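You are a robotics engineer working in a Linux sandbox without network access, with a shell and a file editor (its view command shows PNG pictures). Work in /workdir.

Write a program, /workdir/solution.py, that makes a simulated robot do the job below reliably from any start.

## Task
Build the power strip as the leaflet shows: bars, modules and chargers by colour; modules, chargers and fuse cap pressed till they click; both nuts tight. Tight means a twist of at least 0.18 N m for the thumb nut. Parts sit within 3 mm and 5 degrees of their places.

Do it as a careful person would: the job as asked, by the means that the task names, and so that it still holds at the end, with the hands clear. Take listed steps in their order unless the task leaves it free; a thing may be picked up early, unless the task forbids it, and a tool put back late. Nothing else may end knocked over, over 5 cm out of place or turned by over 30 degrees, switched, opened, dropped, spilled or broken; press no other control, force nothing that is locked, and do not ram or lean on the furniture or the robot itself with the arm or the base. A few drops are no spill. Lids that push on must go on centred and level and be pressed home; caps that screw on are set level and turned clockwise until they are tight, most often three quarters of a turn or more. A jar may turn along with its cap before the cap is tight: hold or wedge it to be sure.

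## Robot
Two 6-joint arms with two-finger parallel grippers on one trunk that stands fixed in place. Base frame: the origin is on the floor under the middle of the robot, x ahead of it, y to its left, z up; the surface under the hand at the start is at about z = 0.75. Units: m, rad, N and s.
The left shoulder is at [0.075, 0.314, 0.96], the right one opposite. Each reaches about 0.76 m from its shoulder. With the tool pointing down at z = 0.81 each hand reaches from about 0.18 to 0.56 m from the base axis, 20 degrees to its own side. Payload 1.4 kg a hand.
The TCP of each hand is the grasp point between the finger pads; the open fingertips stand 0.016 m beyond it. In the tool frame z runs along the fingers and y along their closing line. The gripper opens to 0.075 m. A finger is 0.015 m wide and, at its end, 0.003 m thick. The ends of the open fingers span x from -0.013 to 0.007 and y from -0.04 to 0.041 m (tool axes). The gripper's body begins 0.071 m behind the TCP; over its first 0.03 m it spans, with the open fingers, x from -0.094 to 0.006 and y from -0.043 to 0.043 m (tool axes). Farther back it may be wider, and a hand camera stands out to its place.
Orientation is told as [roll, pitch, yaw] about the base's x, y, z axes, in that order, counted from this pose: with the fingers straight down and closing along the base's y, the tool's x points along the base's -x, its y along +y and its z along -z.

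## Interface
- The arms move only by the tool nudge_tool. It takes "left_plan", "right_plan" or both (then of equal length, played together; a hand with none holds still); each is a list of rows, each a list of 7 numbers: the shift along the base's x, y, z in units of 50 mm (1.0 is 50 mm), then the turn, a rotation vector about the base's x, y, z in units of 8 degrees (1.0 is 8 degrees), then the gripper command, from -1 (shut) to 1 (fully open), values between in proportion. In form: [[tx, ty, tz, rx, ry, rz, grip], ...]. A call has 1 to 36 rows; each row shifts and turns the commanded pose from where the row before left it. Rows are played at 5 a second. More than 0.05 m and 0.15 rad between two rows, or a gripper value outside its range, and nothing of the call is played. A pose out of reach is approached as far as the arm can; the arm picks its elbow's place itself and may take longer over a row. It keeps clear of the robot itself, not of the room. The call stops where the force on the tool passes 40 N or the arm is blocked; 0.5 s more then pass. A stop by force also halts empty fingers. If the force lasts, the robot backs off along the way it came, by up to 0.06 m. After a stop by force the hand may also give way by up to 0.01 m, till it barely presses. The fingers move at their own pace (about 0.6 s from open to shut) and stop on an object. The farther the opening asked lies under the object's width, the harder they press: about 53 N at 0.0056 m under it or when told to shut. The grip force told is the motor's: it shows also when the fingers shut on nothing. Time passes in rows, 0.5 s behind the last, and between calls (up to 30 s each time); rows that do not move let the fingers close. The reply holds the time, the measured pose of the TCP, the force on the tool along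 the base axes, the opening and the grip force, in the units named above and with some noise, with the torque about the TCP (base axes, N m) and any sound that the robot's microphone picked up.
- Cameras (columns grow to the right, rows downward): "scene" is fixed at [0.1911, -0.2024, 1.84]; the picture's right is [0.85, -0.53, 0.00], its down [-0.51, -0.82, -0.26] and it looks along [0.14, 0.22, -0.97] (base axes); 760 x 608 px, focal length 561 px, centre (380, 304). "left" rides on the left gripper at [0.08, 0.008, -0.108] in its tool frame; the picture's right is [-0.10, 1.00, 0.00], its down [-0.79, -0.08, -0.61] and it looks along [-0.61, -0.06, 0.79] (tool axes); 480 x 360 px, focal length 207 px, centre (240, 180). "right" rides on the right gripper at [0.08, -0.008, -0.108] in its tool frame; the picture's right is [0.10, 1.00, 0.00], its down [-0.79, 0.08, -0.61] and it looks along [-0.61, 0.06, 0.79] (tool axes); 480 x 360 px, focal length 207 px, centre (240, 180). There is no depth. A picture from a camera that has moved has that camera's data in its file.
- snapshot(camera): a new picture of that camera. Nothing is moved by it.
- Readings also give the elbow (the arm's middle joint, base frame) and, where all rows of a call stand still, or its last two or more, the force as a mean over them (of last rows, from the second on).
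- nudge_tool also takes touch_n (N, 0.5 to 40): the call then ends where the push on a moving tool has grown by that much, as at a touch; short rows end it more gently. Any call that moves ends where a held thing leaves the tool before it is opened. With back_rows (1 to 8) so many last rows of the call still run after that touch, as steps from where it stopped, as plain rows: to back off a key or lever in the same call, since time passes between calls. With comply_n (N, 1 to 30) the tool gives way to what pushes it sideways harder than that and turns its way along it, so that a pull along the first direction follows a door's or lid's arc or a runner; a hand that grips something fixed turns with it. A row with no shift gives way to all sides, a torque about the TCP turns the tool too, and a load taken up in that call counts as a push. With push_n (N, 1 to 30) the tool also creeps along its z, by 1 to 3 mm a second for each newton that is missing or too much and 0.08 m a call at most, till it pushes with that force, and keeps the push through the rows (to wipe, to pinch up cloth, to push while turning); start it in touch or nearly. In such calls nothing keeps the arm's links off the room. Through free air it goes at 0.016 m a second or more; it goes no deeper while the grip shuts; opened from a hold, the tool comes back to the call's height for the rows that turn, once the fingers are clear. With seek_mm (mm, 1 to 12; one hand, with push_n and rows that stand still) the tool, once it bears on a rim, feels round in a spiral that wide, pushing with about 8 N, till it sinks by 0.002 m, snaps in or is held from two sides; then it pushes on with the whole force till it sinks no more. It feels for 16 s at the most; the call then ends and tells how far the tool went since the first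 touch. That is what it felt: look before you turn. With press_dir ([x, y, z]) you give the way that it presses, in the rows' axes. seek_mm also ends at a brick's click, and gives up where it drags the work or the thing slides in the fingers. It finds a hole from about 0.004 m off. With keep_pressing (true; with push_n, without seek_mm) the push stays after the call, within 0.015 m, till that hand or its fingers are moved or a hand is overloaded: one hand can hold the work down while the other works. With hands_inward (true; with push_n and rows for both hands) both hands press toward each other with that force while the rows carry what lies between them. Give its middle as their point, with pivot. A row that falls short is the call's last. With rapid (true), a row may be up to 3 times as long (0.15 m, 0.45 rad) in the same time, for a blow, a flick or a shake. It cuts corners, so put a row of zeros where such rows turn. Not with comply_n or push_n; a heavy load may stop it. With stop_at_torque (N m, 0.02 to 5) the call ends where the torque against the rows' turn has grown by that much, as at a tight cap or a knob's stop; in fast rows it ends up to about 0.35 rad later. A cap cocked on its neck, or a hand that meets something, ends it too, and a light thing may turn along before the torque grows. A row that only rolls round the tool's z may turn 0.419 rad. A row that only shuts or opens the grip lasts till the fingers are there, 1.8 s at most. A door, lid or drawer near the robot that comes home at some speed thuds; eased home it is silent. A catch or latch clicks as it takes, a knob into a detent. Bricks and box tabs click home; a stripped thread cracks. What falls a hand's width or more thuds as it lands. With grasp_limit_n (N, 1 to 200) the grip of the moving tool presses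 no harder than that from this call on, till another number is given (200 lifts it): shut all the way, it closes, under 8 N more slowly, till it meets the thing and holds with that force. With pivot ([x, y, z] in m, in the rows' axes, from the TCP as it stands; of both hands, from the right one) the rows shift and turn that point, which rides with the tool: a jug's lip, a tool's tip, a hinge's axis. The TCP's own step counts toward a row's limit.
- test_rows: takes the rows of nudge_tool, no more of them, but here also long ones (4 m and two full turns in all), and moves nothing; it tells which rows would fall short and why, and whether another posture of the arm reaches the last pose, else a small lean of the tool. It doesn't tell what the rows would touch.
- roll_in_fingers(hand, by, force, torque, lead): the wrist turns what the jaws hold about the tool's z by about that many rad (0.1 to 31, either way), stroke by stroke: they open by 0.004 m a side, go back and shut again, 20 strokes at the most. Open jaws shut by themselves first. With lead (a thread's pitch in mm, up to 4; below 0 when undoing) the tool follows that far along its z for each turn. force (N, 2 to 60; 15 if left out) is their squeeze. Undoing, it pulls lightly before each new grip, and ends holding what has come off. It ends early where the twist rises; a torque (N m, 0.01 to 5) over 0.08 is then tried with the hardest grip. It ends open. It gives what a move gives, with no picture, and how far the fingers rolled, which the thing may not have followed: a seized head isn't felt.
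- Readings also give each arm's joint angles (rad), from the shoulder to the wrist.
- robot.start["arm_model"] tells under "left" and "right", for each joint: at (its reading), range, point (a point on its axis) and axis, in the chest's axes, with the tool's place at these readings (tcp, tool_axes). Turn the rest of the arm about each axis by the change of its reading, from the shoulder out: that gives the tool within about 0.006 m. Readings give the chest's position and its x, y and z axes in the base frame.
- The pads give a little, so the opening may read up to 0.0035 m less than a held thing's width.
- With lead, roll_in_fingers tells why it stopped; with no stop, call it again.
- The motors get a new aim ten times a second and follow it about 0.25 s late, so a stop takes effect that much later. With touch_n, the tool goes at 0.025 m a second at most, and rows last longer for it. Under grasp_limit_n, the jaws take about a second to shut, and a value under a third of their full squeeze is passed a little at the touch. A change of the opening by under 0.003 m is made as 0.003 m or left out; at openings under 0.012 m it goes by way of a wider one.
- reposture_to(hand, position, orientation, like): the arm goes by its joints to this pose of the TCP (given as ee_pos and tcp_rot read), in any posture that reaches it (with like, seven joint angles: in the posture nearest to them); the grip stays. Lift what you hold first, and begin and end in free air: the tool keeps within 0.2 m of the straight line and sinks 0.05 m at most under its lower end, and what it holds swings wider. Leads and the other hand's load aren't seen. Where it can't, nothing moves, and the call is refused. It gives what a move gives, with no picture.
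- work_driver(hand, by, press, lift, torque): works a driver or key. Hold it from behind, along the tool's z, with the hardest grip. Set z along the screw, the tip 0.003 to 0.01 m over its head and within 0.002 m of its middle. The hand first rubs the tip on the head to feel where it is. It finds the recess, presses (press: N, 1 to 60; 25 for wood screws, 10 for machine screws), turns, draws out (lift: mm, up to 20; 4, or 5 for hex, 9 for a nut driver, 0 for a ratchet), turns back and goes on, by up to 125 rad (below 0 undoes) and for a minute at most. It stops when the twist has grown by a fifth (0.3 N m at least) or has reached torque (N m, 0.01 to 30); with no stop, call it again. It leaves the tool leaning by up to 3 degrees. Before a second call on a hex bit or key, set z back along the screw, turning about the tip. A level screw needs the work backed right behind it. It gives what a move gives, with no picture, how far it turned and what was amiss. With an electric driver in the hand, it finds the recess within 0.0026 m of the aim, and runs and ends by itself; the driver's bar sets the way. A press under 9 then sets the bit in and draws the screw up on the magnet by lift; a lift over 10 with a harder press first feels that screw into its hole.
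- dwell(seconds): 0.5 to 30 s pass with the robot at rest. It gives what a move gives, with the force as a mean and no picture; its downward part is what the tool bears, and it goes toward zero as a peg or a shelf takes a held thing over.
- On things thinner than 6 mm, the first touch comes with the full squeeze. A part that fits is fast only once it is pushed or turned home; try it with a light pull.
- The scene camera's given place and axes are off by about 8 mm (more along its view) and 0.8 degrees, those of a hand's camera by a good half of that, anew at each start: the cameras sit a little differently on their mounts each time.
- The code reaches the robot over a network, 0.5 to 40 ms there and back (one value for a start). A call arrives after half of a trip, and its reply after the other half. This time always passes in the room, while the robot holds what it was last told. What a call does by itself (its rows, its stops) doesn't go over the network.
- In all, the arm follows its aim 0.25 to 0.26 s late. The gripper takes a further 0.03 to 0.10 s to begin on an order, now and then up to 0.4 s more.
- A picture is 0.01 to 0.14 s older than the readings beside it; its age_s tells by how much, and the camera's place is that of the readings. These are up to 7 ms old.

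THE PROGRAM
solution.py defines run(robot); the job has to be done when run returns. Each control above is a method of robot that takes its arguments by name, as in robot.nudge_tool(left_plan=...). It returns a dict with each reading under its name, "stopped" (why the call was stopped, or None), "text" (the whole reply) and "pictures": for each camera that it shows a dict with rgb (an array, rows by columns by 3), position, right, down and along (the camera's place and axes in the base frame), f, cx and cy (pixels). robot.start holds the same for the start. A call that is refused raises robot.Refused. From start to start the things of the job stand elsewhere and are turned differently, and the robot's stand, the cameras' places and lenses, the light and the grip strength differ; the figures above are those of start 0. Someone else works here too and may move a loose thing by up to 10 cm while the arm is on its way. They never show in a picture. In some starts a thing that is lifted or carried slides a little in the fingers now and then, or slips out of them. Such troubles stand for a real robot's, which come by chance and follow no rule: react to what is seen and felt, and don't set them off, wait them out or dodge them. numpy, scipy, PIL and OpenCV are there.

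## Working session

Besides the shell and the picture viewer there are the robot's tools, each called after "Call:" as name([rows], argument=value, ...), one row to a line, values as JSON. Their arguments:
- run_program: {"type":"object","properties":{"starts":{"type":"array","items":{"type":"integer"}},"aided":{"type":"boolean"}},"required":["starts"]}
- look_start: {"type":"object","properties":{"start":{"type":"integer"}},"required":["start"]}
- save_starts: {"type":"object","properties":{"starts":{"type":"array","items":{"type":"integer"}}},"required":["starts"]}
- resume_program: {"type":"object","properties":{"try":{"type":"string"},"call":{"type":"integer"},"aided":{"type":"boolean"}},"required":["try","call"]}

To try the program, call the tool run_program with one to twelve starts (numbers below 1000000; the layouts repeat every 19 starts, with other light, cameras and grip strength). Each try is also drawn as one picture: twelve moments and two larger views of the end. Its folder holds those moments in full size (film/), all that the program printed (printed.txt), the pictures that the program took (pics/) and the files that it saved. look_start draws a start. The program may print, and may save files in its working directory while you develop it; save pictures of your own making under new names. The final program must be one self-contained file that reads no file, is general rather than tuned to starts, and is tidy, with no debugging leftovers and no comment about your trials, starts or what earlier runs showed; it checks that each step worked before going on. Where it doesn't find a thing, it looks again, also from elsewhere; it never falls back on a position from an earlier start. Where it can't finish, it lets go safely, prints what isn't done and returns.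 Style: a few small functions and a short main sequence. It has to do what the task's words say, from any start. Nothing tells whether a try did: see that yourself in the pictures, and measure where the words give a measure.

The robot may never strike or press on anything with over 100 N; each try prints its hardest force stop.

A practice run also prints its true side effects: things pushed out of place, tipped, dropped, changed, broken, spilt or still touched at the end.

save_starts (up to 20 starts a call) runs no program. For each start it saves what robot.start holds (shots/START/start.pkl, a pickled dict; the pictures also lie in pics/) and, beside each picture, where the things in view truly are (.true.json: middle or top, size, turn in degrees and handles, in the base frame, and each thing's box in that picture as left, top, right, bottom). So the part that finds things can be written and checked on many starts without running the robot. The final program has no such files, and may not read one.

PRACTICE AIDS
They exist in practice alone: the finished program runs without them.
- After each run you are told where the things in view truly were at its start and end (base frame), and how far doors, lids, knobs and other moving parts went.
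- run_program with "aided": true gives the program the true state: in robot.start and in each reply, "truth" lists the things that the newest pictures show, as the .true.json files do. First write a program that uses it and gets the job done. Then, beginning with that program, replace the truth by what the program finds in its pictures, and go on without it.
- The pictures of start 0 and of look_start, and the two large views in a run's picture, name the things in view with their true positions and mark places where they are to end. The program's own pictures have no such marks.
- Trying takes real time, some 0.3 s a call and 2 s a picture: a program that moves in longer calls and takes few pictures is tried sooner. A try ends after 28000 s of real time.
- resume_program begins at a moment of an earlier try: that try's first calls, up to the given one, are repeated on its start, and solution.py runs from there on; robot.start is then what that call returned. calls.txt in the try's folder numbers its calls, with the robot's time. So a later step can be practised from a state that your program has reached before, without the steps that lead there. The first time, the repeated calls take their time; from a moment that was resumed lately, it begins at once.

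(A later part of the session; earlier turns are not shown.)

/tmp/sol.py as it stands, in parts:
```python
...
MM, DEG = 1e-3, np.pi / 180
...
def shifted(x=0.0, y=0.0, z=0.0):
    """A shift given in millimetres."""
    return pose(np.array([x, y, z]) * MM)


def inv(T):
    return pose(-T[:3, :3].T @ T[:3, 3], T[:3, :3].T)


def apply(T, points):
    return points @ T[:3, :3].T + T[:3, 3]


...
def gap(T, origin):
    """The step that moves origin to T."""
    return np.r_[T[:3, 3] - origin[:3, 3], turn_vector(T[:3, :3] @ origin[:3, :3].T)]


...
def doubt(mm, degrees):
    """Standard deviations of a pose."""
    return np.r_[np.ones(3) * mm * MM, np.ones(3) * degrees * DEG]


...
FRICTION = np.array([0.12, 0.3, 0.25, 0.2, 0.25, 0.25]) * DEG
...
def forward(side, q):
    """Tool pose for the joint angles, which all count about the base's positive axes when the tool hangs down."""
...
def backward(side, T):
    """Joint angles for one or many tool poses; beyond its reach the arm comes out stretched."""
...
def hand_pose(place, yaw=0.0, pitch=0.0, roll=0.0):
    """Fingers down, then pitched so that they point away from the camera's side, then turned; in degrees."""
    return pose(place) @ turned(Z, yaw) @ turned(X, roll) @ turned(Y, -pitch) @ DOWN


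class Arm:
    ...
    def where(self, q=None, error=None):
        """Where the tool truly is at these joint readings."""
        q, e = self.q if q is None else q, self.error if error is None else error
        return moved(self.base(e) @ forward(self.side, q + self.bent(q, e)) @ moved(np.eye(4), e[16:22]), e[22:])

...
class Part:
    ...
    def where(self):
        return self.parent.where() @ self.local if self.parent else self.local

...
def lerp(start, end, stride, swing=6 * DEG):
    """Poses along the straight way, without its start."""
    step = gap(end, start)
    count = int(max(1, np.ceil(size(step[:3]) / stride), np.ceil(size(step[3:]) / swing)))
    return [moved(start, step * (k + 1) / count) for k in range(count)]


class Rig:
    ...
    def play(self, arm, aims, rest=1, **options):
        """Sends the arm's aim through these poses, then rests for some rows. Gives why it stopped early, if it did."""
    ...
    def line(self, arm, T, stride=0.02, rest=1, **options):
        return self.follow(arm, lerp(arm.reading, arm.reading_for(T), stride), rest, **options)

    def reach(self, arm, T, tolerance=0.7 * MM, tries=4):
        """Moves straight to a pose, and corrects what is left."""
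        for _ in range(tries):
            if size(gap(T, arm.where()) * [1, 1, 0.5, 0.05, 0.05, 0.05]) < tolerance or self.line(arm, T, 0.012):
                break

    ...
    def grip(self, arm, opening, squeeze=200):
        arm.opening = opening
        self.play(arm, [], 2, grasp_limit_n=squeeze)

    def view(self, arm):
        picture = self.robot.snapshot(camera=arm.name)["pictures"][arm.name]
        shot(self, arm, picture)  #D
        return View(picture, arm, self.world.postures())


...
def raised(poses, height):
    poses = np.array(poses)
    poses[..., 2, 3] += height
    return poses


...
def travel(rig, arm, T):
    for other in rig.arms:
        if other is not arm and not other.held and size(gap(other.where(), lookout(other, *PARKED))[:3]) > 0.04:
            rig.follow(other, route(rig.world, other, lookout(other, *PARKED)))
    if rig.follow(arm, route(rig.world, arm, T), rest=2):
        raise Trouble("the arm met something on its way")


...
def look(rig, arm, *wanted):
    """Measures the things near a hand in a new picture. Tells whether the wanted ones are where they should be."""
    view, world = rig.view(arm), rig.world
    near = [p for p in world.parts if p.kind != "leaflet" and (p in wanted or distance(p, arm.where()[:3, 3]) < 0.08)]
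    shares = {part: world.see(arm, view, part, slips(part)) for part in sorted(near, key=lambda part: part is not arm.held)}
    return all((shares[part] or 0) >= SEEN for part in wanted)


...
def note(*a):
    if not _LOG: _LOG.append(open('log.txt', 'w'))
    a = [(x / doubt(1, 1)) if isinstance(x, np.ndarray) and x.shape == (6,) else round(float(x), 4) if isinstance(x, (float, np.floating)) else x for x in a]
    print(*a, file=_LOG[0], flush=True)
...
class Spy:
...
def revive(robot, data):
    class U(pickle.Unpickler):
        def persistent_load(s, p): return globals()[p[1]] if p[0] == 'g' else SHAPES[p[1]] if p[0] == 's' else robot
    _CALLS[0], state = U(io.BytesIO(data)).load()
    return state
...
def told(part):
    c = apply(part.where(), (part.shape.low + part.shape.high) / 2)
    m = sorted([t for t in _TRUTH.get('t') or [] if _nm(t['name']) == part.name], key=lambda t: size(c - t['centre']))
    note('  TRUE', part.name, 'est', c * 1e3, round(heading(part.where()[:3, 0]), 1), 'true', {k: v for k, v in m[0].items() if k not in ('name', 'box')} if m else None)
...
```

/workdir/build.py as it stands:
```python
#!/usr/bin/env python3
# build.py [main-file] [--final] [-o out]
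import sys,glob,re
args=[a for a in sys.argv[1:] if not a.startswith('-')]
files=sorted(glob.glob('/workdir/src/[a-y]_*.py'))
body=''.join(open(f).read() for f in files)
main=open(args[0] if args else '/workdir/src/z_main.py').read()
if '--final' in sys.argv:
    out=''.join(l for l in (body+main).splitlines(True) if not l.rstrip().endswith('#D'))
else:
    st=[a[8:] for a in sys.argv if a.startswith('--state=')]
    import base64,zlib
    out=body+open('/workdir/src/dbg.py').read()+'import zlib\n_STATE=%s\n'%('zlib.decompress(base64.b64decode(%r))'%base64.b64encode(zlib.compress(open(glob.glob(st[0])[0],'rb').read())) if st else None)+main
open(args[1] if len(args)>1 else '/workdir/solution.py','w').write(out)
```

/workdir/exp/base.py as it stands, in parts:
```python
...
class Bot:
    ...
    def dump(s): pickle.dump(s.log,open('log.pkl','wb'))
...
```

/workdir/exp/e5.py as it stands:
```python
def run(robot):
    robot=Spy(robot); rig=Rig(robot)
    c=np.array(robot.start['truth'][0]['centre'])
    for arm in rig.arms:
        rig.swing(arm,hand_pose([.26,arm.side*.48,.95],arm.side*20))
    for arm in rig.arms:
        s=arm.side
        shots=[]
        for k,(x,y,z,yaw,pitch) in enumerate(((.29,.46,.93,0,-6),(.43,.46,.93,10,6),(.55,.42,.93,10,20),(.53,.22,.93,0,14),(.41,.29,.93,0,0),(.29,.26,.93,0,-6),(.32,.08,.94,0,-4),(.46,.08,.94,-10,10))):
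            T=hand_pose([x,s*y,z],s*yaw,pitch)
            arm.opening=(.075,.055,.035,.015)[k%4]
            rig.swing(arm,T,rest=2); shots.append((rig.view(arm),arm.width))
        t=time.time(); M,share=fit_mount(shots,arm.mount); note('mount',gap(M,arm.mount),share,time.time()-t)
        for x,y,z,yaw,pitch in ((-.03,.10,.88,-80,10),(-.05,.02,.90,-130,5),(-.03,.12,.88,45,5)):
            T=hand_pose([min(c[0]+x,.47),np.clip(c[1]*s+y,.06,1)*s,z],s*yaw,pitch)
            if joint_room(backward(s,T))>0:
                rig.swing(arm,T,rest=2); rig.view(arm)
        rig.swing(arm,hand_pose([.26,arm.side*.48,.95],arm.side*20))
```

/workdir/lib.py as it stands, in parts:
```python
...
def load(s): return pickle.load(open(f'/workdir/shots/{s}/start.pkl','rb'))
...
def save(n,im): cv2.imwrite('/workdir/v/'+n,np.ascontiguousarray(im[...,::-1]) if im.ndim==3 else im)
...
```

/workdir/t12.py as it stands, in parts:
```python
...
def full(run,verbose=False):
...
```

Call:
resume_program(try="009_start21", call=48, aided=true)

```text
start 21: the program ran to its end; ended at 129 s after 32 calls; force stops 0; side effects: rail bar brown is still touched; picture: runs/010_start21/film.png
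truly, at the start (base frame, m): strip chassis middle [0.388, -0.029, 0.784], turned -87.0 degrees; brown bus bar middle [0.496, 0.162, 0.761], turned -87.0 degrees; green bus bar middle [0.529, 0.164, 0.761], turned -87.0 degrees; blue bus bar middle [0.463, 0.16, 0.761], turned -87.0 degrees; module deck middle [0.541, -0.195, 0.766], turned -94.0 degrees; face plate middle [0.253, -0.08, 0.764], turned -82.0 degrees; end block middle [0.358, -0.256, 0.761], turned -93.0 degrees; end block middle [0.331, -0.453, 0.76], turned 4.0 degrees; cartridge fuse middle [0.398, 0.307, 0.769], turned -87.0 degrees; fuse module middle [0.246, 0.267, 0.766], turned -74.0 degrees; lamp module middle [0.314, 0.272, 0.765], turned -81.0 degrees; white socket module middle [0.227, 0.366, 0.764], turned 22.0 degrees; red socket module middle [0.399, 0.227, 0.764], turned -87.0 degrees; blue socket module middle [0.248, 0.178, 0.764], turned 59.0 degrees; usb module middle [0.414, 0.467, 0.764], turned 73.0 degrees; thumb nut middle [0.296, -0.369, 0.758], turned -33.0 degrees
truly, at the end (base frame, m): strip chassis middle [0.388, -0.029, 0.784], turned -87.0 degrees; brown bus bar middle [0.369, -0.029, 0.786], turned -87.0 degrees; green bus bar middle [0.529, 0.164, 0.761], turned -87.0 degrees; blue bus bar middle [0.463, 0.16, 0.761], turned -87.0 degrees; module deck middle [0.541, -0.195, 0.766], turned -94.0 degrees; face plate middle [0.253, -0.08, 0.764], turned -82.0 degrees; end block middle [0.358, -0.256, 0.761], turned -93.0 degrees; end block middle [0.331, -0.453, 0.76], turned 4.0 degrees; lamp module middle [0.314, 0.272, 0.765], turned -81.0 degrees; white socket module middle [0.227, 0.366, 0.764], turned 22.0 degrees; red socket module middle [0.399, 0.227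, 0.764], turned -87.0 degrees; blue socket module middle [0.248, 0.178, 0.764], turned 59.0 degrees; usb module middle [0.414, 0.467, 0.764], turned 73.0 degrees; thumb nut middle [0.296, -0.369, 0.758], turned -33.0 degrees; thumb nut middle [0.438, -0.291, 0.758], turned -173.0 degrees; fuse cap middle [0.571, 0.257, 0.762], turned 107.0 degrees
[]
```

```bash
cd /workdir && cat runs/010_start21/log.txt | cut -c1-230; head -3 runs/010_start21/calls.txt | cut -c1-200; tail -2 runs/010_start21/calls.txt | cut -c1-200
```

```text
way brown bar 3.1648 [(0, 280, 3)] 4 2
route left 18 0.0 0.0457
#49 100.3 l 20  at [498.7 166.6 812.4] lag [ 0.5 -0.8 -1.5] F [-2.7  0.9  0.1] w 28.0
#50 shot 0 left
see left brown bar 242 0.84 False [-0.5  0.5 -0.4 -0.1 -0.1  0. ]
see left green bar 145 1.0 False [-0.5  0.4 -0.6  0.1  0.2  0. ]
see left blue bar 282 0.79 False [ 0.4 -0.3  0.2 -0.1 -0.2 -0.1]
#51 101.8 l 3  at [497.8 165.7 792.6] lag [-2.1 -1.3 -3.7] F [0.3 0.3 0.7] w 28.0
#52 102.7 l 2  at [496.5 165.3 790.8] lag [-0.7 -1.2 -2. ] F [ 0.7 -1.  -0.1] w 28.0
#53 103.6 l 2  at [496.4 165.2 790.8] lag [ 0.5 -0.8  0.1] F [0.1 0.7 0.2] w 28.0
#54 104.5 l 2  at [496.9 164.7 791.5] lag [0.5 0.3 0.1] F [-0.5  1.   0.2] w 28.0
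#55 shot 1 left
see left chassis 500 0.87 False [-2.4 -0.1  1.   0.2  0.2  0.1]
see left brown bar 238 0.95 False [ 1.5  0.2 -0.4 -0.1  0.   0.1]
see left green bar 158 0.84 False [-0.1  0.3 -0.4  0.1  0.1  0. ]
see left blue bar 261 0.77 False [-0.1 -0.1  0.3 -0.2 -0.2 -0.1]
#56 105.9 l 2  at [497.3 165.6 790.3] lag [ 1.7 -0.5  3.4] F [ 0.6 -1.  -0.5] w 28.0
#57 106.8 l 2  at [497.  165.4 790.5] lag [ 1.5 -0.8  3. ] F [ 2.4 -0.3 -0.4] w 28.0
#58 107.7 l 2  at [497.3 165.4 791.1] lag [ 2.9 -0.8  4.5] F [-0.3  0.7 -0.8] w 28.0
#59 108.6 l 2  at [497.  165.5 792.5] lag [ 3.2 -0.4  3.1] F [-0.9  0.5 -0.4] w 28.0
#60 109.8 l 2 {'grasp_limit_n': 200} at [497.8 165.3 792.5] lag [ 2.4 -0.1  3.1] F [ 0.5 -0.1 -0.3] w 16.9
#61 110.9 l 3  at [496.6 165.3 773.5] lag [ 0.6  0.3 -5.4] F [ 0.  -0.2  0.2] w 16.9
#62 111.8 l 2  at [500.2 164.1 771. ] lag [ 0.5  1.8 -1. ] F [-2.3 -0.3 -0.5] w 16.9
#63 112.7 l 2  at [500.2 163.9 771.2] lag [-0.3  2.3  1.4] F [ 0.2 -1.5 -0.3] w 16.9
#64 113.6 l 2  at [499.6 164.8 770. ] lag [0.3 1.7 2.6] F [-0.8  0.  -0.8] w 16.9
#65 shot 2 left
see left brown bar 208 0.95 False [-0.6  0.4 -0.4  0.   0.  -0. ]
see left green bar 167 0.75 False [-0.1  0.6 -0.4  0.2 -0.1  0. ]
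see left blue bar 236 0.66 False [-0.1  0.1 -0.  -0.2 -0.2 -0.2]
  TRUE brown bar est [499.2 165.1 760.2] 93.0 true {'centre': [0.496, 0.162, 0.761], 'size': [0.289, 0.003, 0.018], 'yaw': -87.0, 'tilt': 0, 'foot_top_z': [0.752, 0.77]}
#66 115.3 l 2 {'grasp_limit_n': 200} at [499.  165.3 769.3] lag [1.5 1.4 2.4] F [-0.8  0.3  0.1] w 2.4
#67 117.3 l 7  at [497.  165.9 795.6] lag [3.5 0.3 7.7] F [-0.7  0.  -1.4] w 2.4
#68 shot 3 left
see left brown bar 110 0.99 False [-0.1 -0.  -0.  -0.1 -0.   0.2]
see left green bar 205 0.86 False [-0.4  0.8 -0.7  0.   0.2  0.1]
see left blue bar 286 0.73 False [ 0.   0.1 -0.  -0.1 -0.1 -0. ]
  TRUE brown bar est [497.4 165.9 786. ] 92.8 true {'centre': [0.494, 0.163, 0.787], 'size': [0.289, 0.003, 0.018], 'yaw': -87.0, 'tilt': 1, 'foot_top_z': [0.777, 0.796]}
in hand [-0.3 -0.1 -2.2 -0.1 -0.2  0.2]
KEEP 68 picked
route left 12 0.0391 0.0203
#69 120.9 l 14  at [370.2 -28.5 826.1] lag [-1.5  0.6 -8.9] F [-0.9  0.5 -0.1] w 2.4
#70 shot 4 left
see left brown bar 101 0.98 False [-0.  -0.   0.  -0.1  0.   0. ]
see left chassis 500 0.99 False [ 0.2  0.1  0.1 -0.   0.  -0.1]
  TRUE brown bar est [369.8 -28.6 817.3] 93.2 true {'centre': [0.368, -0.03, 0.818], 'size': [0.289, 0.003, 0.018], 'yaw': -87.0, 'tilt': 1, 'foot_top_z': [0.808, 0.828]}
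  TRUE chassis est [389.9 -27.5 784. ] -86.9 true {'centre': [0.388, -0.029, 0.784], 'size': [0.39, 0.074, 0.069], 'yaw': -87.0, 'tilt': 0, 'foot_top_z': [0.75, 0.819]}
#71 122.4 l 4  at [370.5 -28.  798.7] lag [-0.4  0.6 -2. ] F [ 0.8 -0.2 -1.2] w 2.4
#72 123.3 l 2  at [370.8 -28.1 797.3] lag [0.  0.2 1.3] F [-1.2  1.9 -0.2] w 2.4
#73 124.3 l 2  at [371.2 -28.8 797.7] lag [-0.3 -0.   3.3] F [-0.5 -0.5 -0.9] w 2.4
#74 125.2 l 2  at [371.5 -28.7 797.5] lag [-0.3  0.3  3.5] F [ 0.4  0.6 -0.9] w 2.4
#75 shot 5 left
see left brown bar 100 0.97 False [-0.   0.1 -0.1  0.1 -0.1 -0. ]
see left chassis 500 1.0 False [-0.2  0.  -0.1  0.1 -0.1 -0.1]
  TRUE brown bar est [371.5 -29.  788.7] 92.9 true {'centre': [0.37, -0.031, 0.789], 'size': [0.289, 0.003, 0.018], 'yaw': -87.0, 'tilt': 0, 'foot_top_z': [0.78, 0.798]}
#76 126.3 l 2  at [371.8 -29.7 797.2] lag [-0.6  1.5  1.7] F [-0.5  1.  -0.4] w 2.4
#77 127.2 l 2  at [372.4 -30.  795.1] lag [-0.8  1.8  3.8] F [ 0.3 -0.4 -0.2] w 2.4
#78 128.2 l 2  at [371.4 -29.5 794.9] lag [-1.9  1.9  4.2] F [ 1.1 -1.7  0.1] w 2.4
#79 129.2 l 2  at [370.6 -27.3 794.5] lag [0.3 0.7 4.8] F [-0.1  1.2  0.3] w 2.4
#80 shot 6 left
see left brown bar 102 0.96 False [-0.   0.1 -0.1  0.1 -0.1 -0. ]
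see left chassis 500 1.0 False [-0.6  0.5 -0.1  0.  -0.2  0. ]
  TRUE brown bar est [370.9 -27.3 785.5] 93.1 true {'centre': [0.369, -0.029, 0.786], 'size': [0.289, 0.003, 0.018], 'yaw': -87.0, 'tilt': 1, 'foot_top_z': [0.777, 0.795]}
off [-1.2  0.1 20.4 -0.3  0.5  0.1]
KEEP 80 over
1 5.0 s nudge_tool
2 9.7 s nudge_tool
3 11.2 s nudge_tool
79 129.2 s nudge_tool
80 129.2 s snapshot
```

```bash
cd /workdir && cat > exp/e7.py <<'EOF'
def run(robot):
    robot=Spy(robot)
    rig,kit,arm,part,seat=revive(robot,_STATE)
    rig.line(arm,raised(arm.where(),.05),rest=2)
    D=[]
    q0=backward(arm.side,arm.aim)
    def go(qs,tag,rest=0):
        rig.play(arm,[forward(arm.side,q) for q in qs],rest); D.append((tag,qs[-1].copy(),arm.q.copy(),arm.reading.copy(),arm.force.copy()))
    for j in range(6):
        q=q0.copy()
        for d in [1]*10+[-1]*20+[1]*10:
            q=q+np.eye(6)[j]*d*(.05 if j==0 else .1)*DEG; go([q],j)
    for k in range(5): go([q],'still',3)
    rnd=np.random.default_rng(0)
    for mode,amps in (('A',[2,-1.7,1.4,-1.1,.8,-.5,0]),('B',[2,2,-1.7,-1.7,1.4,1.4,-1.1,-1.1,.8,.8,0]),('C',[3,-2.7,2.4,-2.1,1.8,-1.5,1.2,-.9,0]),('D',[0])):
        for k in range(14):
            q=q0+rnd.normal(size=6)*.25*DEG
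            go([q+a*FRICTION for a in amps],mode)
    pickle.dump(D,open('D.pkl','wb'))
EOF
python3 build.py exp/e7.py '--state=runs/010_start21/state_80*'
```

```text
(no output)
```

Call:
resume_program(try="010_start21", call=80)

```text
start 21: the program ran to its end; ended at 419 s after 302 calls; force stops 0; side effects: rail bar brown is still touched; picture: runs/011_start21/film.png
truly, at the start (base frame, m): strip chassis middle [0.388, -0.029, 0.784], turned -87.0 degrees; brown bus bar middle [0.496, 0.162, 0.761], turned -87.0 degrees; green bus bar middle [0.529, 0.164, 0.761], turned -87.0 degrees; blue bus bar middle [0.463, 0.16, 0.761], turned -87.0 degrees; module deck middle [0.541, -0.195, 0.766], turned -94.0 degrees; face plate middle [0.253, -0.08, 0.764], turned -82.0 degrees; end block middle [0.358, -0.256, 0.761], turned -93.0 degrees; end block middle [0.331, -0.453, 0.76], turned 4.0 degrees; cartridge fuse middle [0.398, 0.307, 0.769], turned -87.0 degrees; fuse module middle [0.246, 0.267, 0.766], turned -74.0 degrees; lamp module middle [0.314, 0.272, 0.765], turned -81.0 degrees; white socket module middle [0.227, 0.366, 0.764], turned 22.0 degrees; red socket module middle [0.399, 0.227, 0.764], turned -87.0 degrees; blue socket module middle [0.248, 0.178, 0.764], turned 59.0 degrees; usb module middle [0.414, 0.467, 0.764], turned 73.0 degrees; thumb nut middle [0.296, -0.369, 0.758], turned -33.0 degrees
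truly, at the end (base frame, m): strip chassis middle [0.388, -0.029, 0.784], turned -87.0 degrees; brown bus bar middle [0.373, -0.029, 0.836], turned -87.0 degrees; green bus bar middle [0.529, 0.164, 0.761], turned -87.0 degrees; blue bus bar middle [0.463, 0.16, 0.761], turned -87.0 degrees; module deck middle [0.541, -0.195, 0.766], turned -94.0 degrees; face plate middle [0.253, -0.08, 0.764], turned -82.0 degrees; end block middle [0.358, -0.256, 0.761], turned -93.0 degrees; end block middle [0.331, -0.453, 0.76], turned 4.0 degrees; white socket module middle [0.227, 0.366, 0.764], turned 22.0 degrees; red socket module middle [0.399, 0.227, 0.764], turned -87.0 degrees; blue socket module middle [0.248, 0.178, 0.764], turned 59.0 degrees; usb module middle [0.414, 0.467, 0.764], turned 73.0 degrees; thumb nut middle [0.296, -0.369, 0.758], turned -33.0 degrees; thumb nut middle [0.438, -0.291, 0.758], turned -173.0 degrees; fuse cap middle [0.571, 0.257, 0.762], turned 107.0 degrees; white test charger middle [0.492, -0.507, 0.761], turned -33.0 degrees
```

```bash
cd /workdir && python3 -c "import matplotlib; print(matplotlib.__version__)"; cat > t21.py <<'EOF'
import pickle,numpy as np,glob
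np.set_printoptions(precision=2,suppress=True,linewidth=250)
D=pickle.load(open(sorted(glob.glob('runs/*/D.pkl'))[-1],'rb')); DEG=np.pi/180
q0=D[39][1]
for j in range(6):
    d=[x for x in D if x[0]==j]
    print(j,'q ',np.array([(x[2][j]-q0[j])/DEG*100 for x in d]).round().astype(int))
    print('   others ptp',np.ptp([x[2] for x in d],axis=0)/DEG)
print([((x[2]-x[1])/DEG) for x in D if x[0]=='still'][::4])
for m in 'ABCD':
    d=np.array([(x[2]-x[1])/DEG for x in D if x[0]==m]); print(m,d.mean(0),d.std(0))
EOF
python3 t21.py
```

```text
0 q  [ -8  -2  -3   5  16  16  29  33  32  42  17  30  30  17  21  14  15  15  26  10   7   8   2   6  -8 -22 -24 -24 -31 -29 -30 -19 -25 -24 -22 -22 -22  -5  -9  -9]
   others ptp [0.73 0.41 1.71 0.95 0.22 0.61]
1 q  [ 41  40  61  59  61  62  94  91  94  94 107 105  99 106 103 107 102 104 102  79  76  83  82  16  30  29  24 -19 -28 -29 -16 -35 -44 -52 -24   8  -3   5   2  25]
   others ptp [0.27 1.6  1.66 1.13 0.24 0.27]
2 q  [-133 -123  -91  -26  -12  -13  -16   42   39   91  100   55  -78  -24  -29  -37  -35  -53  -38  -55  -46  -93 -141 -197 -150 -172 -159 -187 -203 -177 -177 -131 -122 -167 -151 -157  -45  -59  -66  -57]
   others ptp [0.24 0.7  3.02 1.07 0.17 0.12]
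3 q  [ 93  76  96  78  48  42 167 145 138 131 131 151 153 156 147 122 102 118 103   1  13   6  30  28  30 -39 -31 -39 -39 -36 -50 -52   1 -10 -12 -12 -15 -17  42  26]
   others ptp [0.21 0.61 1.67 2.19 0.16 0.14]
4 q  [  5   5  28  28  28  28  28  40  52  50  41  48  45  48  45  38  38  38  38  45   5   5   5  -5   5 -39 -46 -46 -46 -78 -67 -77 -77 -72 -42 -48 -48 -48 -28 -23]
   others ptp [0.21 0.3  1.29 0.73 1.3  0.18]
5 q  [-10 -10 -10  28  33  31  63  72  73  69  66  67  66  66  66  66  38  43  43  43  19 -16 -12 -12 -12 -36 -35 -58 -58 -89 -89 -87 -92 -93 -51 -54 -54 -54 -53 -25]
   others ptp [0.27 0.39 1.71 1.03 0.44 1.65]
[array([-0.  ,  0.65, -1.38,  0.87,  0.01, -0.35]), array([-0.  ,  0.65, -1.38,  0.87,  0.01, -0.35])]
A [-0.05  0.68 -1.01  0.48  0.04  0.02] [0.07 0.14 0.28 0.22 0.06 0.12]
B [-0.14  1.01 -1.42  0.7   0.1   0.1 ] [0.06 0.21 0.41 0.21 0.07 0.09]
C [-0.12  0.88 -1.31  0.5   0.02  0.06] [0.11 0.19 0.41 0.27 0.07 0.12]
D [-0.13  0.73 -0.98  0.47  0.13  0.11] [0.16 0.35 0.51 0.39 0.16 0.15]
Traceback (most recent call last):
  File "<string>", line 1, in <module>
    import matplotlib; print(matplotlib.__version__)
    ^^^^^^^^^^^^^^^^^
ModuleNotFoundError: No module named 'matplotlib'
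```

```bash
cd /workdir && export OMP_NUM_THREADS=1 OPENBLAS_NUM_THREADS=1; cat >> lib.py <<'EOF'
def plot(rows,name='a.png',W=1500,H=150):
    ims=[]
    for label,ys in rows:
        ys=np.atleast_2d(np.array(ys,float)); im=np.full((H,W,3),255,np.uint8); lo,hi=np.nanmin(ys),np.nanmax(ys)
        for y,c in zip(ys,[(255,0,0),(0,150,0),(0,0,255),(0,0,0)]):
            P=np.int32(np.c_[np.linspace(5,W-5,len(y)),H-5-(y-lo)/(hi-lo+1e-12)*(H-10)]); cv2.polylines(im,[P],False,c,1,cv2.LINE_AA)
            for p in P: cv2.circle(im,tuple(p),2,c,-1)
        cv2.putText(im,'%s  %.2f..%.2f'%(label,lo,hi),(5,14),0,.5,(0,0,0)); im[-1]=0; ims.append(im)
    save(name,np.vstack(ims))
EOF
cat > t21.py <<'EOF'
from t11 import *
import glob
D=pickle.load(open(sorted(glob.glob('runs/*/D.pkl'))[-1],'rb'))
E=np.array([gap(x[3],forward(1,x[1]))/doubt(1,1) for x in D])
plot([(n,E[:,i]) for i,n in enumerate('x y z rx ry rz'.split())])
EOF
python3 t21.py; sed -n '205,222p' runs/011_start21/log.txt
```

```text
#285 278.3 l 1  at [372.7 -26.9 842.1] lag [0.4 0.3 3.2] F [ 1.5 -1.  -1.2] w 2.4
#286 279.0 l 1  at [372.6 -27.  842.1] lag [0.7 0.6 3.2] F [ 1.7 -2.1 -0.5] w 2.4
#287 279.7 l 1  at [372.5 -26.9 842. ] lag [0.6 0.4 3.3] F [ 0.4  0.1 -0.2] w 2.4
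#288 280.4 l 1  at [372.3 -26.4 842.4] lag [ 0.3 -0.5  2.9] F [-3.7  4.  -0.8] w 2.4
#289 281.1 l 1  at [372.9 -27.5 843.8] lag [0.6 1.6 1.5] F [-0.2 -0.3 -1.7] w 2.4
#290 281.9 l 1  at [372.9 -27.5 843.7] lag [0.6 1.6 1.6] F [ 0.4  1.2 -0.5] w 2.4
#291 282.6 l 1  at [372.9 -27.4 843.5] lag [0.4 1.3 1.8] F [ 0.2 -1.1 -0.6] w 2.4
#292 283.3 l 1  at [372.9 -27.3 843.6] lag [0.3 1.1 1.7] F [-0.3 -0.2 -0.4] w 2.4
#293 284.0 l 1  at [372.9 -27.3 843.6] lag [0.4 1.2 1.7] F [-0.3 -0.5 -0.8] w 2.4
#294 284.7 l 1  at [372.9 -27.3 843.8] lag [0.5 1.1 1.5] F [-0.1  1.2 -1.5] w 2.4
#295 285.4 l 1  at [372.9 -27.3 843.8] lag [0.6 1.1 1.5] F [-0.4  0.5 -0.6] w 2.4
#296 286.2 l 1  at [373.  -27.4 843.8] lag [0.5 1.2 1.5] F [-1.3  0.6 -0.1] w 2.4
#297 286.9 l 1  at [372.9 -27.3 843.8] lag [0.7 1.1 1.5] F [ 0.3  0.  -0.8] w 2.4
#298 287.7 l 1  at [373.1 -27.4 844.3] lag [-0.3  0.4  1. ] F [-2.   2.3 -0.5] w 2.4
#299 288.4 l 1  at [373.6 -27.9 845.1] lag [0.2 1.7 0.2] F [-0.6  2.1 -1.7] w 2.4
#300 289.1 l 1  at [373.7 -28.1 845.2] lag [0.1 1.9 0.1] F [-1.1  0.  -0.4] w 2.4
#301 289.9 l 1  at [373.7 -28.1 845.2] lag [0.1 1.9 0.1] F [-0.8  0.7 -0.9] w 2.4
#302 290.6 l 1  at [374.9 -28.6 846.4] lag [-0.5  2.8 -1.2] F [-3.6  4.4 -1.4] w 2.4
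```

View /workdir/v/a.png

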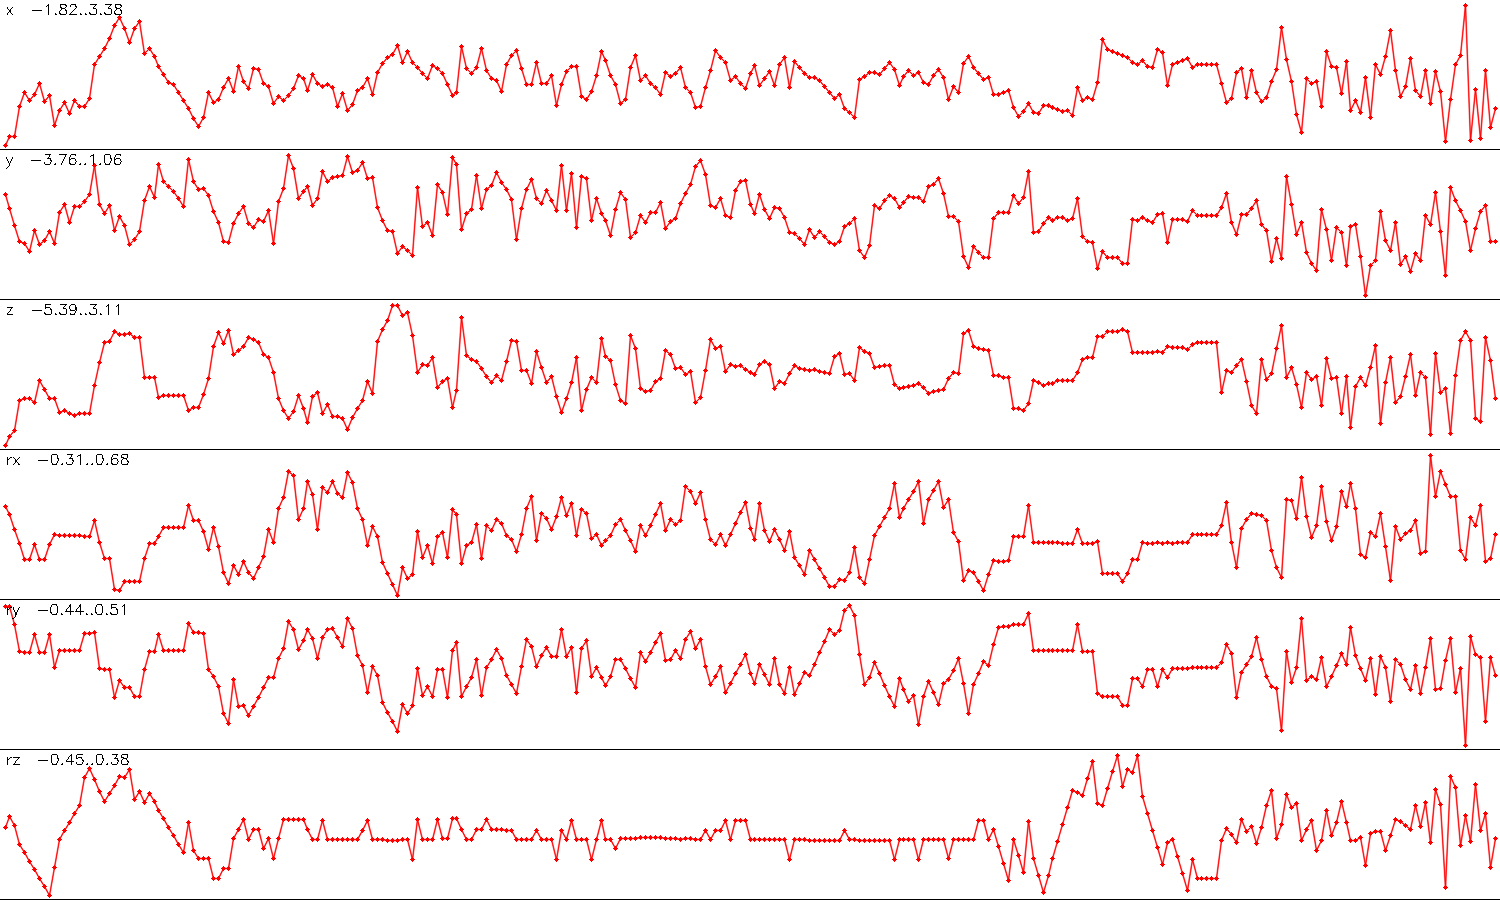

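```bash
cd /workdir && cat > exp/e8.py <<'EOF'
def run(robot):
    robot=Spy(robot)
    rig,kit,arm,part,seat=revive(robot,_STATE); ch=rig.chassis
    hand=lambda h,y=0: ch.where()@shifted(0,y,h)@seat@inv(part.local)
    def off(t):
        a=gap(inv(ch.where())@part.where(),seat); look(rig,arm,part,ch); note('OFF',t,a,gap(inv(ch.where())@part.where(),seat)); told(part); told(ch)
    rig.reach(arm,hand(15,2.5)); off('hover')
    rig.play(arm,[],5,push_n=3,press_dir=[0,0,-1]); off('push3')
    rig.play(arm,[],5); off('still')
    rig.play(arm,[],3,push_n=10,press_dir=[0,0,-1],seek_mm=4); off('seek')
    rig.play(arm,[],3); off('still')
    rig.play(arm,[],8,push_n=25,press_dir=[0,0,-1]); off('push25')
    rig.grip(arm,.017); off('open')
    rig.line(arm,raised(arm.where(),.03)); rig.view(arm); told(part)
EOF
python3 build.py exp/e8.py '--state=runs/010_start21/state_80*'
cat > lg <<'EOF'
#!/bin/bash
# lg run-prefix [grep -v pattern]
cat /workdir/runs/$1*/log.txt | sed -n '/KEEP.*stock/,$p;' | grep -q . && S="/KEEP.*stock/,\$p" || S="p"
sed -n "$S" /workdir/runs/$1*/log.txt | grep -v -E "${2:-^see|shot}" | sed -E "s/'size': \[[^]]*\], //; s/, 'foot_top_z': \[[^]]*\]//; s/'centre': //; s/ +/ /g; s/, 'press_dir': \[[^]]*\]//" | cut -c1-${3:-330}
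EOF
chmod +x lg
```

```text
(no output)
```

Call:
resume_program(try="010_start21", call=80, aided=true)

```text
start 21: the program ran to its end; ended at 161 s after 19 calls; force stops 1, the hardest at 44 N; side effects: none; picture: runs/012_start21/film.png
truly, at the start (base frame, m): strip chassis middle [0.388, -0.029, 0.784], turned -87.0 degrees; brown bus bar middle [0.496, 0.162, 0.761], turned -87.0 degrees; green bus bar middle [0.529, 0.164, 0.761], turned -87.0 degrees; blue bus bar middle [0.463, 0.16, 0.761], turned -87.0 degrees; module deck middle [0.541, -0.195, 0.766], turned -94.0 degrees; face plate middle [0.253, -0.08, 0.764], turned -82.0 degrees; end block middle [0.358, -0.256, 0.761], turned -93.0 degrees; end block middle [0.331, -0.453, 0.76], turned 4.0 degrees; cartridge fuse middle [0.398, 0.307, 0.769], turned -87.0 degrees; fuse module middle [0.246, 0.267, 0.766], turned -74.0 degrees; lamp module middle [0.314, 0.272, 0.765], turned -81.0 degrees; white socket module middle [0.227, 0.366, 0.764], turned 22.0 degrees; red socket module middle [0.399, 0.227, 0.764], turned -87.0 degrees; blue socket module middle [0.248, 0.178, 0.764], turned 59.0 degrees; usb module middle [0.414, 0.467, 0.764], turned 73.0 degrees; thumb nut middle [0.296, -0.369, 0.758], turned -33.0 degrees
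truly, at the end (base frame, m): strip chassis middle [0.388, -0.029, 0.784], turned -87.0 degrees; brown bus bar middle [0.381, -0.028, 0.766], turned -87.0 degrees; green bus bar middle [0.529, 0.164, 0.761], turned -87.0 degrees; blue bus bar middle [0.463, 0.16, 0.761], turned -87.0 degrees; module deck middle [0.541, -0.195, 0.766], turned -94.0 degrees; face plate middle [0.253, -0.08, 0.764], turned -82.0 degrees; end block middle [0.358, -0.256, 0.761], turned -93.0 degrees; end block middle [0.331, -0.453, 0.76], turned 4.0 degrees; white socket module middle [0.227, 0.366, 0.764], turned 22.0 degrees; red socket module middle [0.399, 0.227, 0.764], turned -87.0 degrees; blue socket module middle [0.248, 0.178, 0.764], turned 59.0 degrees; usb module middle [0.414, 0.467, 0.764], turned 73.0 degrees; thumb nut middle [0.296, -0.369, 0.758], turned -33.0 degrees; thumb nut middle [0.438, -0.291, 0.758], turned -173.0 degrees; fuse cap middle [0.571, 0.257, 0.762], turned 107.0 degrees; white test charger middle [0.492, -0.507, 0.761], turned -33.0 degrees
```

```bash
cd /workdir && ./lg 012 "^see|shot" 500
```

```text
#81 130.1 l 2 at [375.6 -29.2 790.5] lag [-1.1 2. -1.5] F [-0.3 0. 0.1] w 2.4
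#82 131.0 l 2 at [375.1 -29.3 790.8] lag [-2. 0.6 -1. ] F [-0.7 0.8 -1.6] w 2.4
#83 131.9 l 2 at [374.5 -28.9 789.1] lag [-1.5 0.1 0.8] F [-0.5 1.4 -0.6] w 2.4
#84 132.8 l 2 at [375.2 -29.7 788.3] lag [-1.9 0.8 1.6] F [-0.4 -0.1 -0.9] w 2.4
OFF hover [ 1.8 4.1 14.6 0.1 -0.2 0. ] [ 1.4 4.9 14.9 0.1 -0.1 0. ]
 TRUE brown bar est [375.9 -29.7 780. ] 93.1 true {[0.374, -0.031, 0.78], 'yaw': -87.0, 'tilt': 1}
 TRUE chassis est [389.8 -27.5 784. ] -86.9 true {[0.388, -0.029, 0.784], 'yaw': -87.0, 'tilt': 0}
#86 134.7 l 5 {'push_n': 3} at [376. -28.6 784.1] lag [0. 0. 0.] F [ 0.2 -0.2 1.3] w 2.4
OFF push3 [ 0.7 5. 10.4 0.3 -0.1 -0.1] [ 0.5 4.9 11. 0.3 -0.1 -0.1]
 TRUE brown bar est [375.8 -28.7 776. ] 93.0 true {[0.374, -0.031, 0.776], 'yaw': -87.0, 'tilt': 0}
 TRUE chassis est [389.8 -27.5 784. ] -86.9 true {[0.388, -0.029, 0.784], 'yaw': -87.0, 'tilt': 0}
#88 136.6 l 5 at [375.9 -28.4 784.7] lag [ 0. 0.1 -0.1] F [ 0.2 -0.6 0.8] w 2.4
OFF still [ 0.5 5. 11.1 0.3 -0.1 -0.1] [ 0.3 4.9 11.1 0.4 -0.1 -0.1]
 TRUE brown bar est [375.8 -28.6 776.1] 93.0 true {[0.374, -0.031, 0.776], 'yaw': -87.0, 'tilt': 0}
 TRUE chassis est [389.8 -27.5 784. ] -86.9 true {[0.388, -0.029, 0.784], 'yaw': -87.0, 'tilt': 0}
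#90 154.4 l 3 {'push_n': 10, 'seek_mm': 4} at [375.4 -26.2 778.4] lag [0. 0. 0.] F [-0.5 -0.6 7.9] w 2.4 the left tool went since the first touch: [0.0005, 0.0016, -0.0044]
OFF seek [-1.2 5. 4.8 3. -2.7 -0.6] [-1.4 6. 5.5 3.1 -2.7 -0.5]
 TRUE brown bar est [376.8 -26.8 770.5] 92.5 true {[0.375, -0.029, 0.771], 'yaw': -87.0, 'tilt': 3}
 TRUE chassis est [389.8 -27.5 784. ] -86.9 true {[0.388, -0.029, 0.784], 'yaw': -87.0, 'tilt': 0}
#92 155.8 l 3 at [376.2 -26. 778.8] lag [ 0.1 -0.1 0.2] F [ 0.7 -1. 8.9] w 2.4
OFF still [-1.5 5.9 5.3 3.1 -2.7 -0.5] [-1.7 6. 5.5 3.2 -2.5 -0.5]
 TRUE brown bar est [376.7 -26.6 770.6] 92.5 true {[0.375, -0.029, 0.771], 'yaw': -87.0, 'tilt': 3}
 TRUE chassis est [389.8 -27.5 784. ] -86.9 true {[0.388, -0.029, 0.784], 'yaw': -87.0, 'tilt': 0}
#94 158.2 l 8 {'push_n': 25} at [376.2 -25.9 777.1] lag [0. 0. 0.] F [-0.4 0.6 16.5] w 2.4
OFF push25 [-1.6 5.9 3.7 3.2 -2.5 -0.5] [-1.5 6. 5.3 3.3 -2.4 -0.5]
 TRUE brown bar est [376.8 -26.8 770.4] 92.5 true {[0.375, -0.029, 0.771], 'yaw': -87.0, 'tilt': 3}
 TRUE chassis est [389.8 -27.5 784. ] -86.9 true {[0.388, -0.029, 0.784], 'yaw': -87.0, 'tilt': 0}
#96 159.3 l 2 {'grasp_limit_n': 200} at [379.1 -27.7 776.8] lag [0. 0. 0.] F [-1.7 0.9 20. ] w 13.6 stops so far: 1, the hardest at 44 N stopped in row 1 (left hand): the force on the tool passed its limit at 44 N (the readings are from after the stop); the commanded pose is now the measured one
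OFF open [ 0.5 8.8 3.5 4.1 -2.8 -0.4] [ 0.4 8.3 1.5 4.1 -2.9 -0.4]
 TRUE brown bar est [379.2 -28.5 766.6] 92.6 true {[0.378, -0.029, 0.771], 'yaw': -87.0, 'tilt': 18}
 TRUE chassis est [389.8 -27.5 784. ] -86.9 true {[0.388, -0.029, 0.784], 'yaw': -87.0, 'tilt': 0}
#98 160.9 l 3 at [376.2 -26.7 800.5] lag [ 3.7 -1.5 7.5] F [-0.1 0. -0.6] w 17.4 stops so far: 1, the hardest at 44 N
 TRUE brown bar est [376.7 -27.5 792.3] 92.6 true {[0.381, -0.028, 0.766], 'yaw': -87.0, 'tilt': 40}
```

```bash
cd /workdir && export OMP_NUM_THREADS=1 OPENBLAS_NUM_THREADS=1; python3 sh.py 012 1 4 6 7 -s 1.6 -n; ls runs/012*/film; cat runs/012*/calls.txt | tail -20
```

```text
00_129s.png
01_129s.png
02_137s.png
03_137s.png
04_137s.png
05_137s.png
06_154s.png
07_154s.png
08_154s.png
09_154s.png
10_161s.png
11_161s.png
80 129.2 s snapshot
81 130.1 s nudge_tool
82 131.0 s nudge_tool
83 131.9 s nudge_tool
84 132.8 s nudge_tool
85 132.9 s snapshot
86 134.7 s nudge_tool
87 134.7 s snapshot
88 136.6 s nudge_tool
89 136.6 s snapshot
90 154.4 s nudge_tool
91 154.4 s snapshot
92 155.8 s nudge_tool
93 155.8 s snapshot
94 158.2 s nudge_tool
95 158.2 s snapshot
96 159.3 s nudge_tool
97 159.3 s snapshot
98 160.9 s nudge_tool
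99 160.9 s snapshot
```

View /workdir/v/a.png

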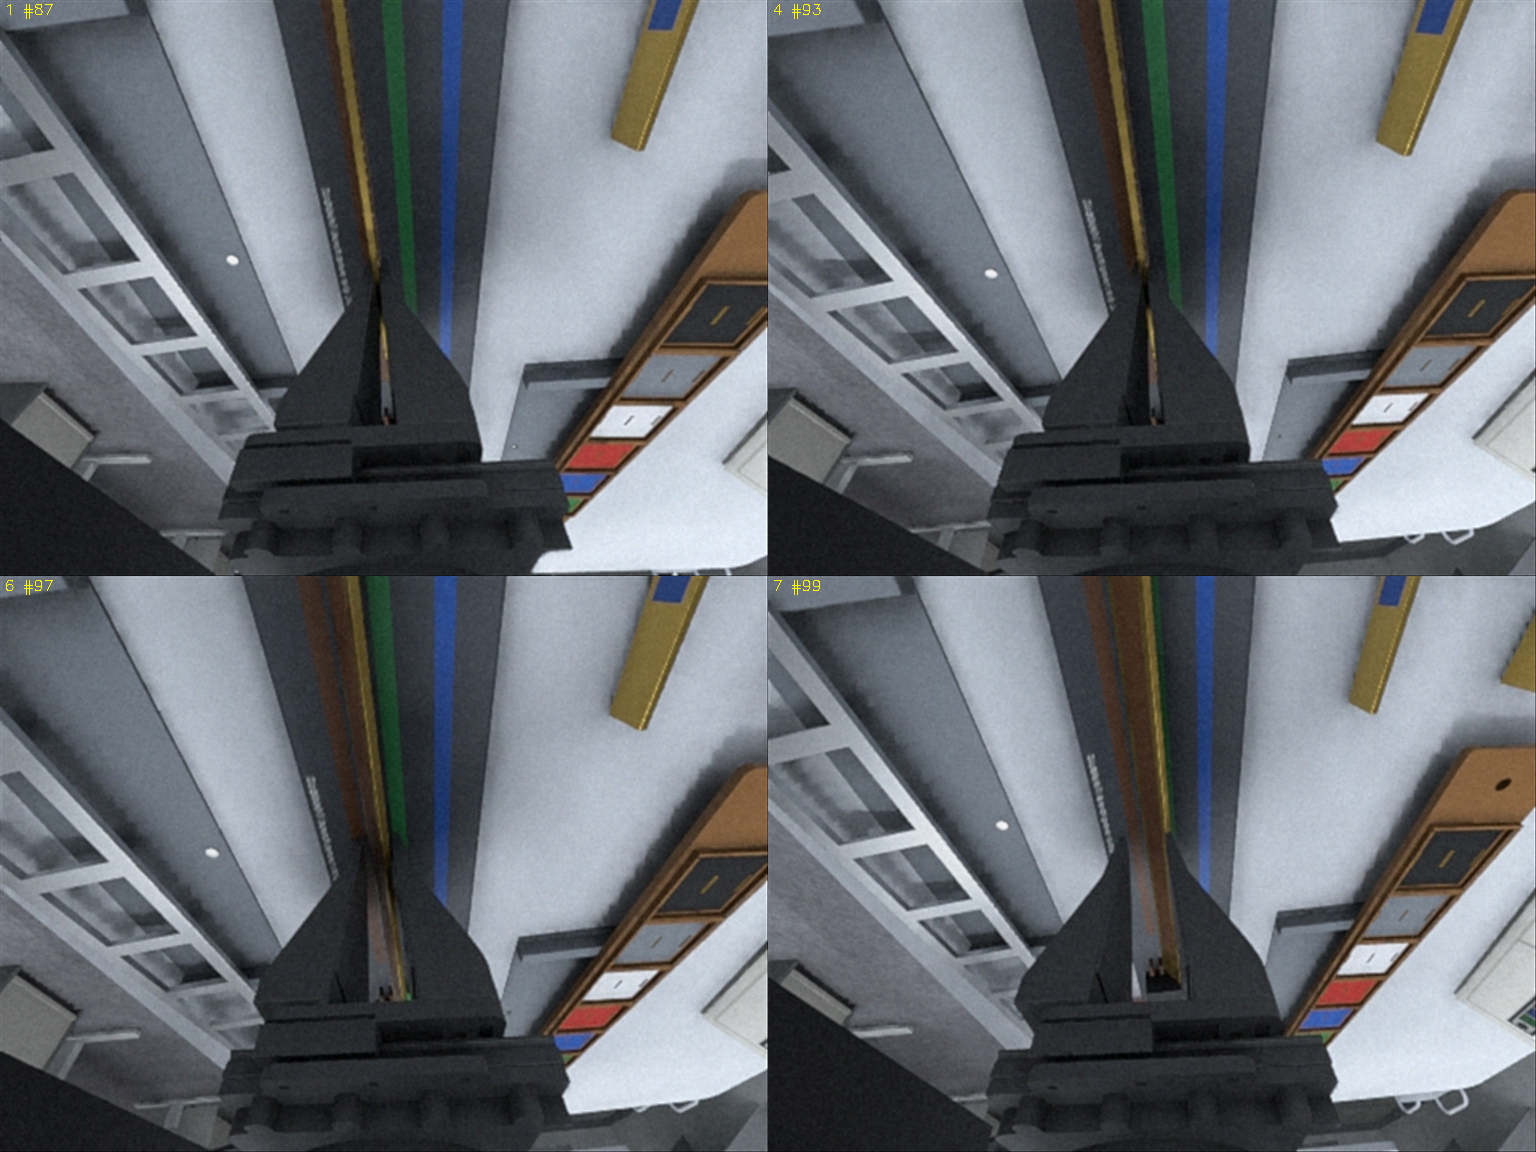

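View /workdir/runs/012_start21/film.png

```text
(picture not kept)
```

```bash
cd /workdir && cat > exp/e9.py <<'EOF'
def run(robot):
    robot=Spy(robot)
    rig,kit=revive(robot,_STATE); ch=rig.chassis; arm=rig.arms[0]
    D=[]; global played
    p0=played
    def played(a,rows,o,r):
        p0(a,rows,o,r); D.append(dict(aim=a.aim.copy(),rd=a.reading.copy(),F=a.force.copy(),T=np.array(r['left_ft_torque']),o=o,rows=rows,text=r['text']))
    arm.opening=0
    c=apply(ch.where(),np.array([-.08,0,.006+.015]))
    T=hand_pose(c+[0,0,.012],-87)
    travel(rig,arm,T); look(rig,arm); rig.reach(arm,T)
    for d in [-2]*15+[0]*2+[2]*15:
        if rig.play(arm,[raised(arm.aim,d*MM)],3): break
    rig.line(arm,T)
    for n in (5,15):
        a=arm.aim
        rig.play(arm,[],12,push_n=n,press_dir=[0,0,-1]); rig.play(arm,[],3); rig.play(arm,[],3)
        for d in [.1]*2+[2]*7: rig.play(arm,[raised(arm.aim,d*MM)],3)
    rig.play(arm,lerp(arm.aim,raised(arm.aim,-.03),.003),0,touch_n=4); rig.play(arm,[],3)
    rig.line(arm,T)
    pickle.dump(D,open('D.pkl','wb'))
EOF
python3 build.py exp/e9.py '--state=runs/009_start21/state_48*'
```

```text
(no output)
```

Call:
resume_program(try="009_start21", call=48)

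```text
start 21: the program ran to its end; ended at 186 s after 66 calls; force stops 0; side effects: none; picture: runs/013_start21/film.png
truly, at the start (base frame, m): strip chassis middle [0.388, -0.029, 0.784], turned -87.0 degrees; brown bus bar middle [0.496, 0.162, 0.761], turned -87.0 degrees; green bus bar middle [0.529, 0.164, 0.761], turned -87.0 degrees; blue bus bar middle [0.463, 0.16, 0.761], turned -87.0 degrees; module deck middle [0.541, -0.195, 0.766], turned -94.0 degrees; face plate middle [0.253, -0.08, 0.764], turned -82.0 degrees; end block middle [0.358, -0.256, 0.761], turned -93.0 degrees; end block middle [0.331, -0.453, 0.76], turned 4.0 degrees; cartridge fuse middle [0.398, 0.307, 0.769], turned -87.0 degrees; fuse module middle [0.246, 0.267, 0.766], turned -74.0 degrees; lamp module middle [0.314, 0.272, 0.765], turned -81.0 degrees; white socket module middle [0.227, 0.366, 0.764], turned 22.0 degrees; red socket module middle [0.399, 0.227, 0.764], turned -87.0 degrees; blue socket module middle [0.248, 0.178, 0.764], turned 59.0 degrees; usb module middle [0.414, 0.467, 0.764], turned 73.0 degrees; thumb nut middle [0.296, -0.369, 0.758], turned -33.0 degrees
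truly, at the end (base frame, m): strip chassis middle [0.388, -0.029, 0.784], turned -87.0 degrees; brown bus bar middle [0.496, 0.162, 0.761], turned -87.0 degrees; green bus bar middle [0.529, 0.164, 0.761], turned -87.0 degrees; blue bus bar middle [0.463, 0.16, 0.761], turned -87.0 degrees; module deck middle [0.541, -0.195, 0.766], turned -94.0 degrees; face plate middle [0.253, -0.08, 0.764], turned -82.0 degrees; end block middle [0.358, -0.256, 0.761], turned -93.0 degrees; end block middle [0.331, -0.453, 0.76], turned 4.0 degrees; fuse module middle [0.246, 0.267, 0.766], turned -74.0 degrees; lamp module middle [0.314, 0.272, 0.765], turned -81.0 degrees; white socket module middle [0.227, 0.366, 0.764], turned 22.0 degrees; red socket module middle [0.399, 0.227, 0.764], turned -87.0 degrees; blue socket module middle [0.248, 0.178, 0.764], turned 59.0 degrees; usb module middle [0.414, 0.467, 0.764], turned 73.0 degrees; thumb nut middle [0.296, -0.369, 0.758], turned -33.0 degrees; thumb nut middle [0.438, -0.291, 0.758], turned -173.0 degrees
```

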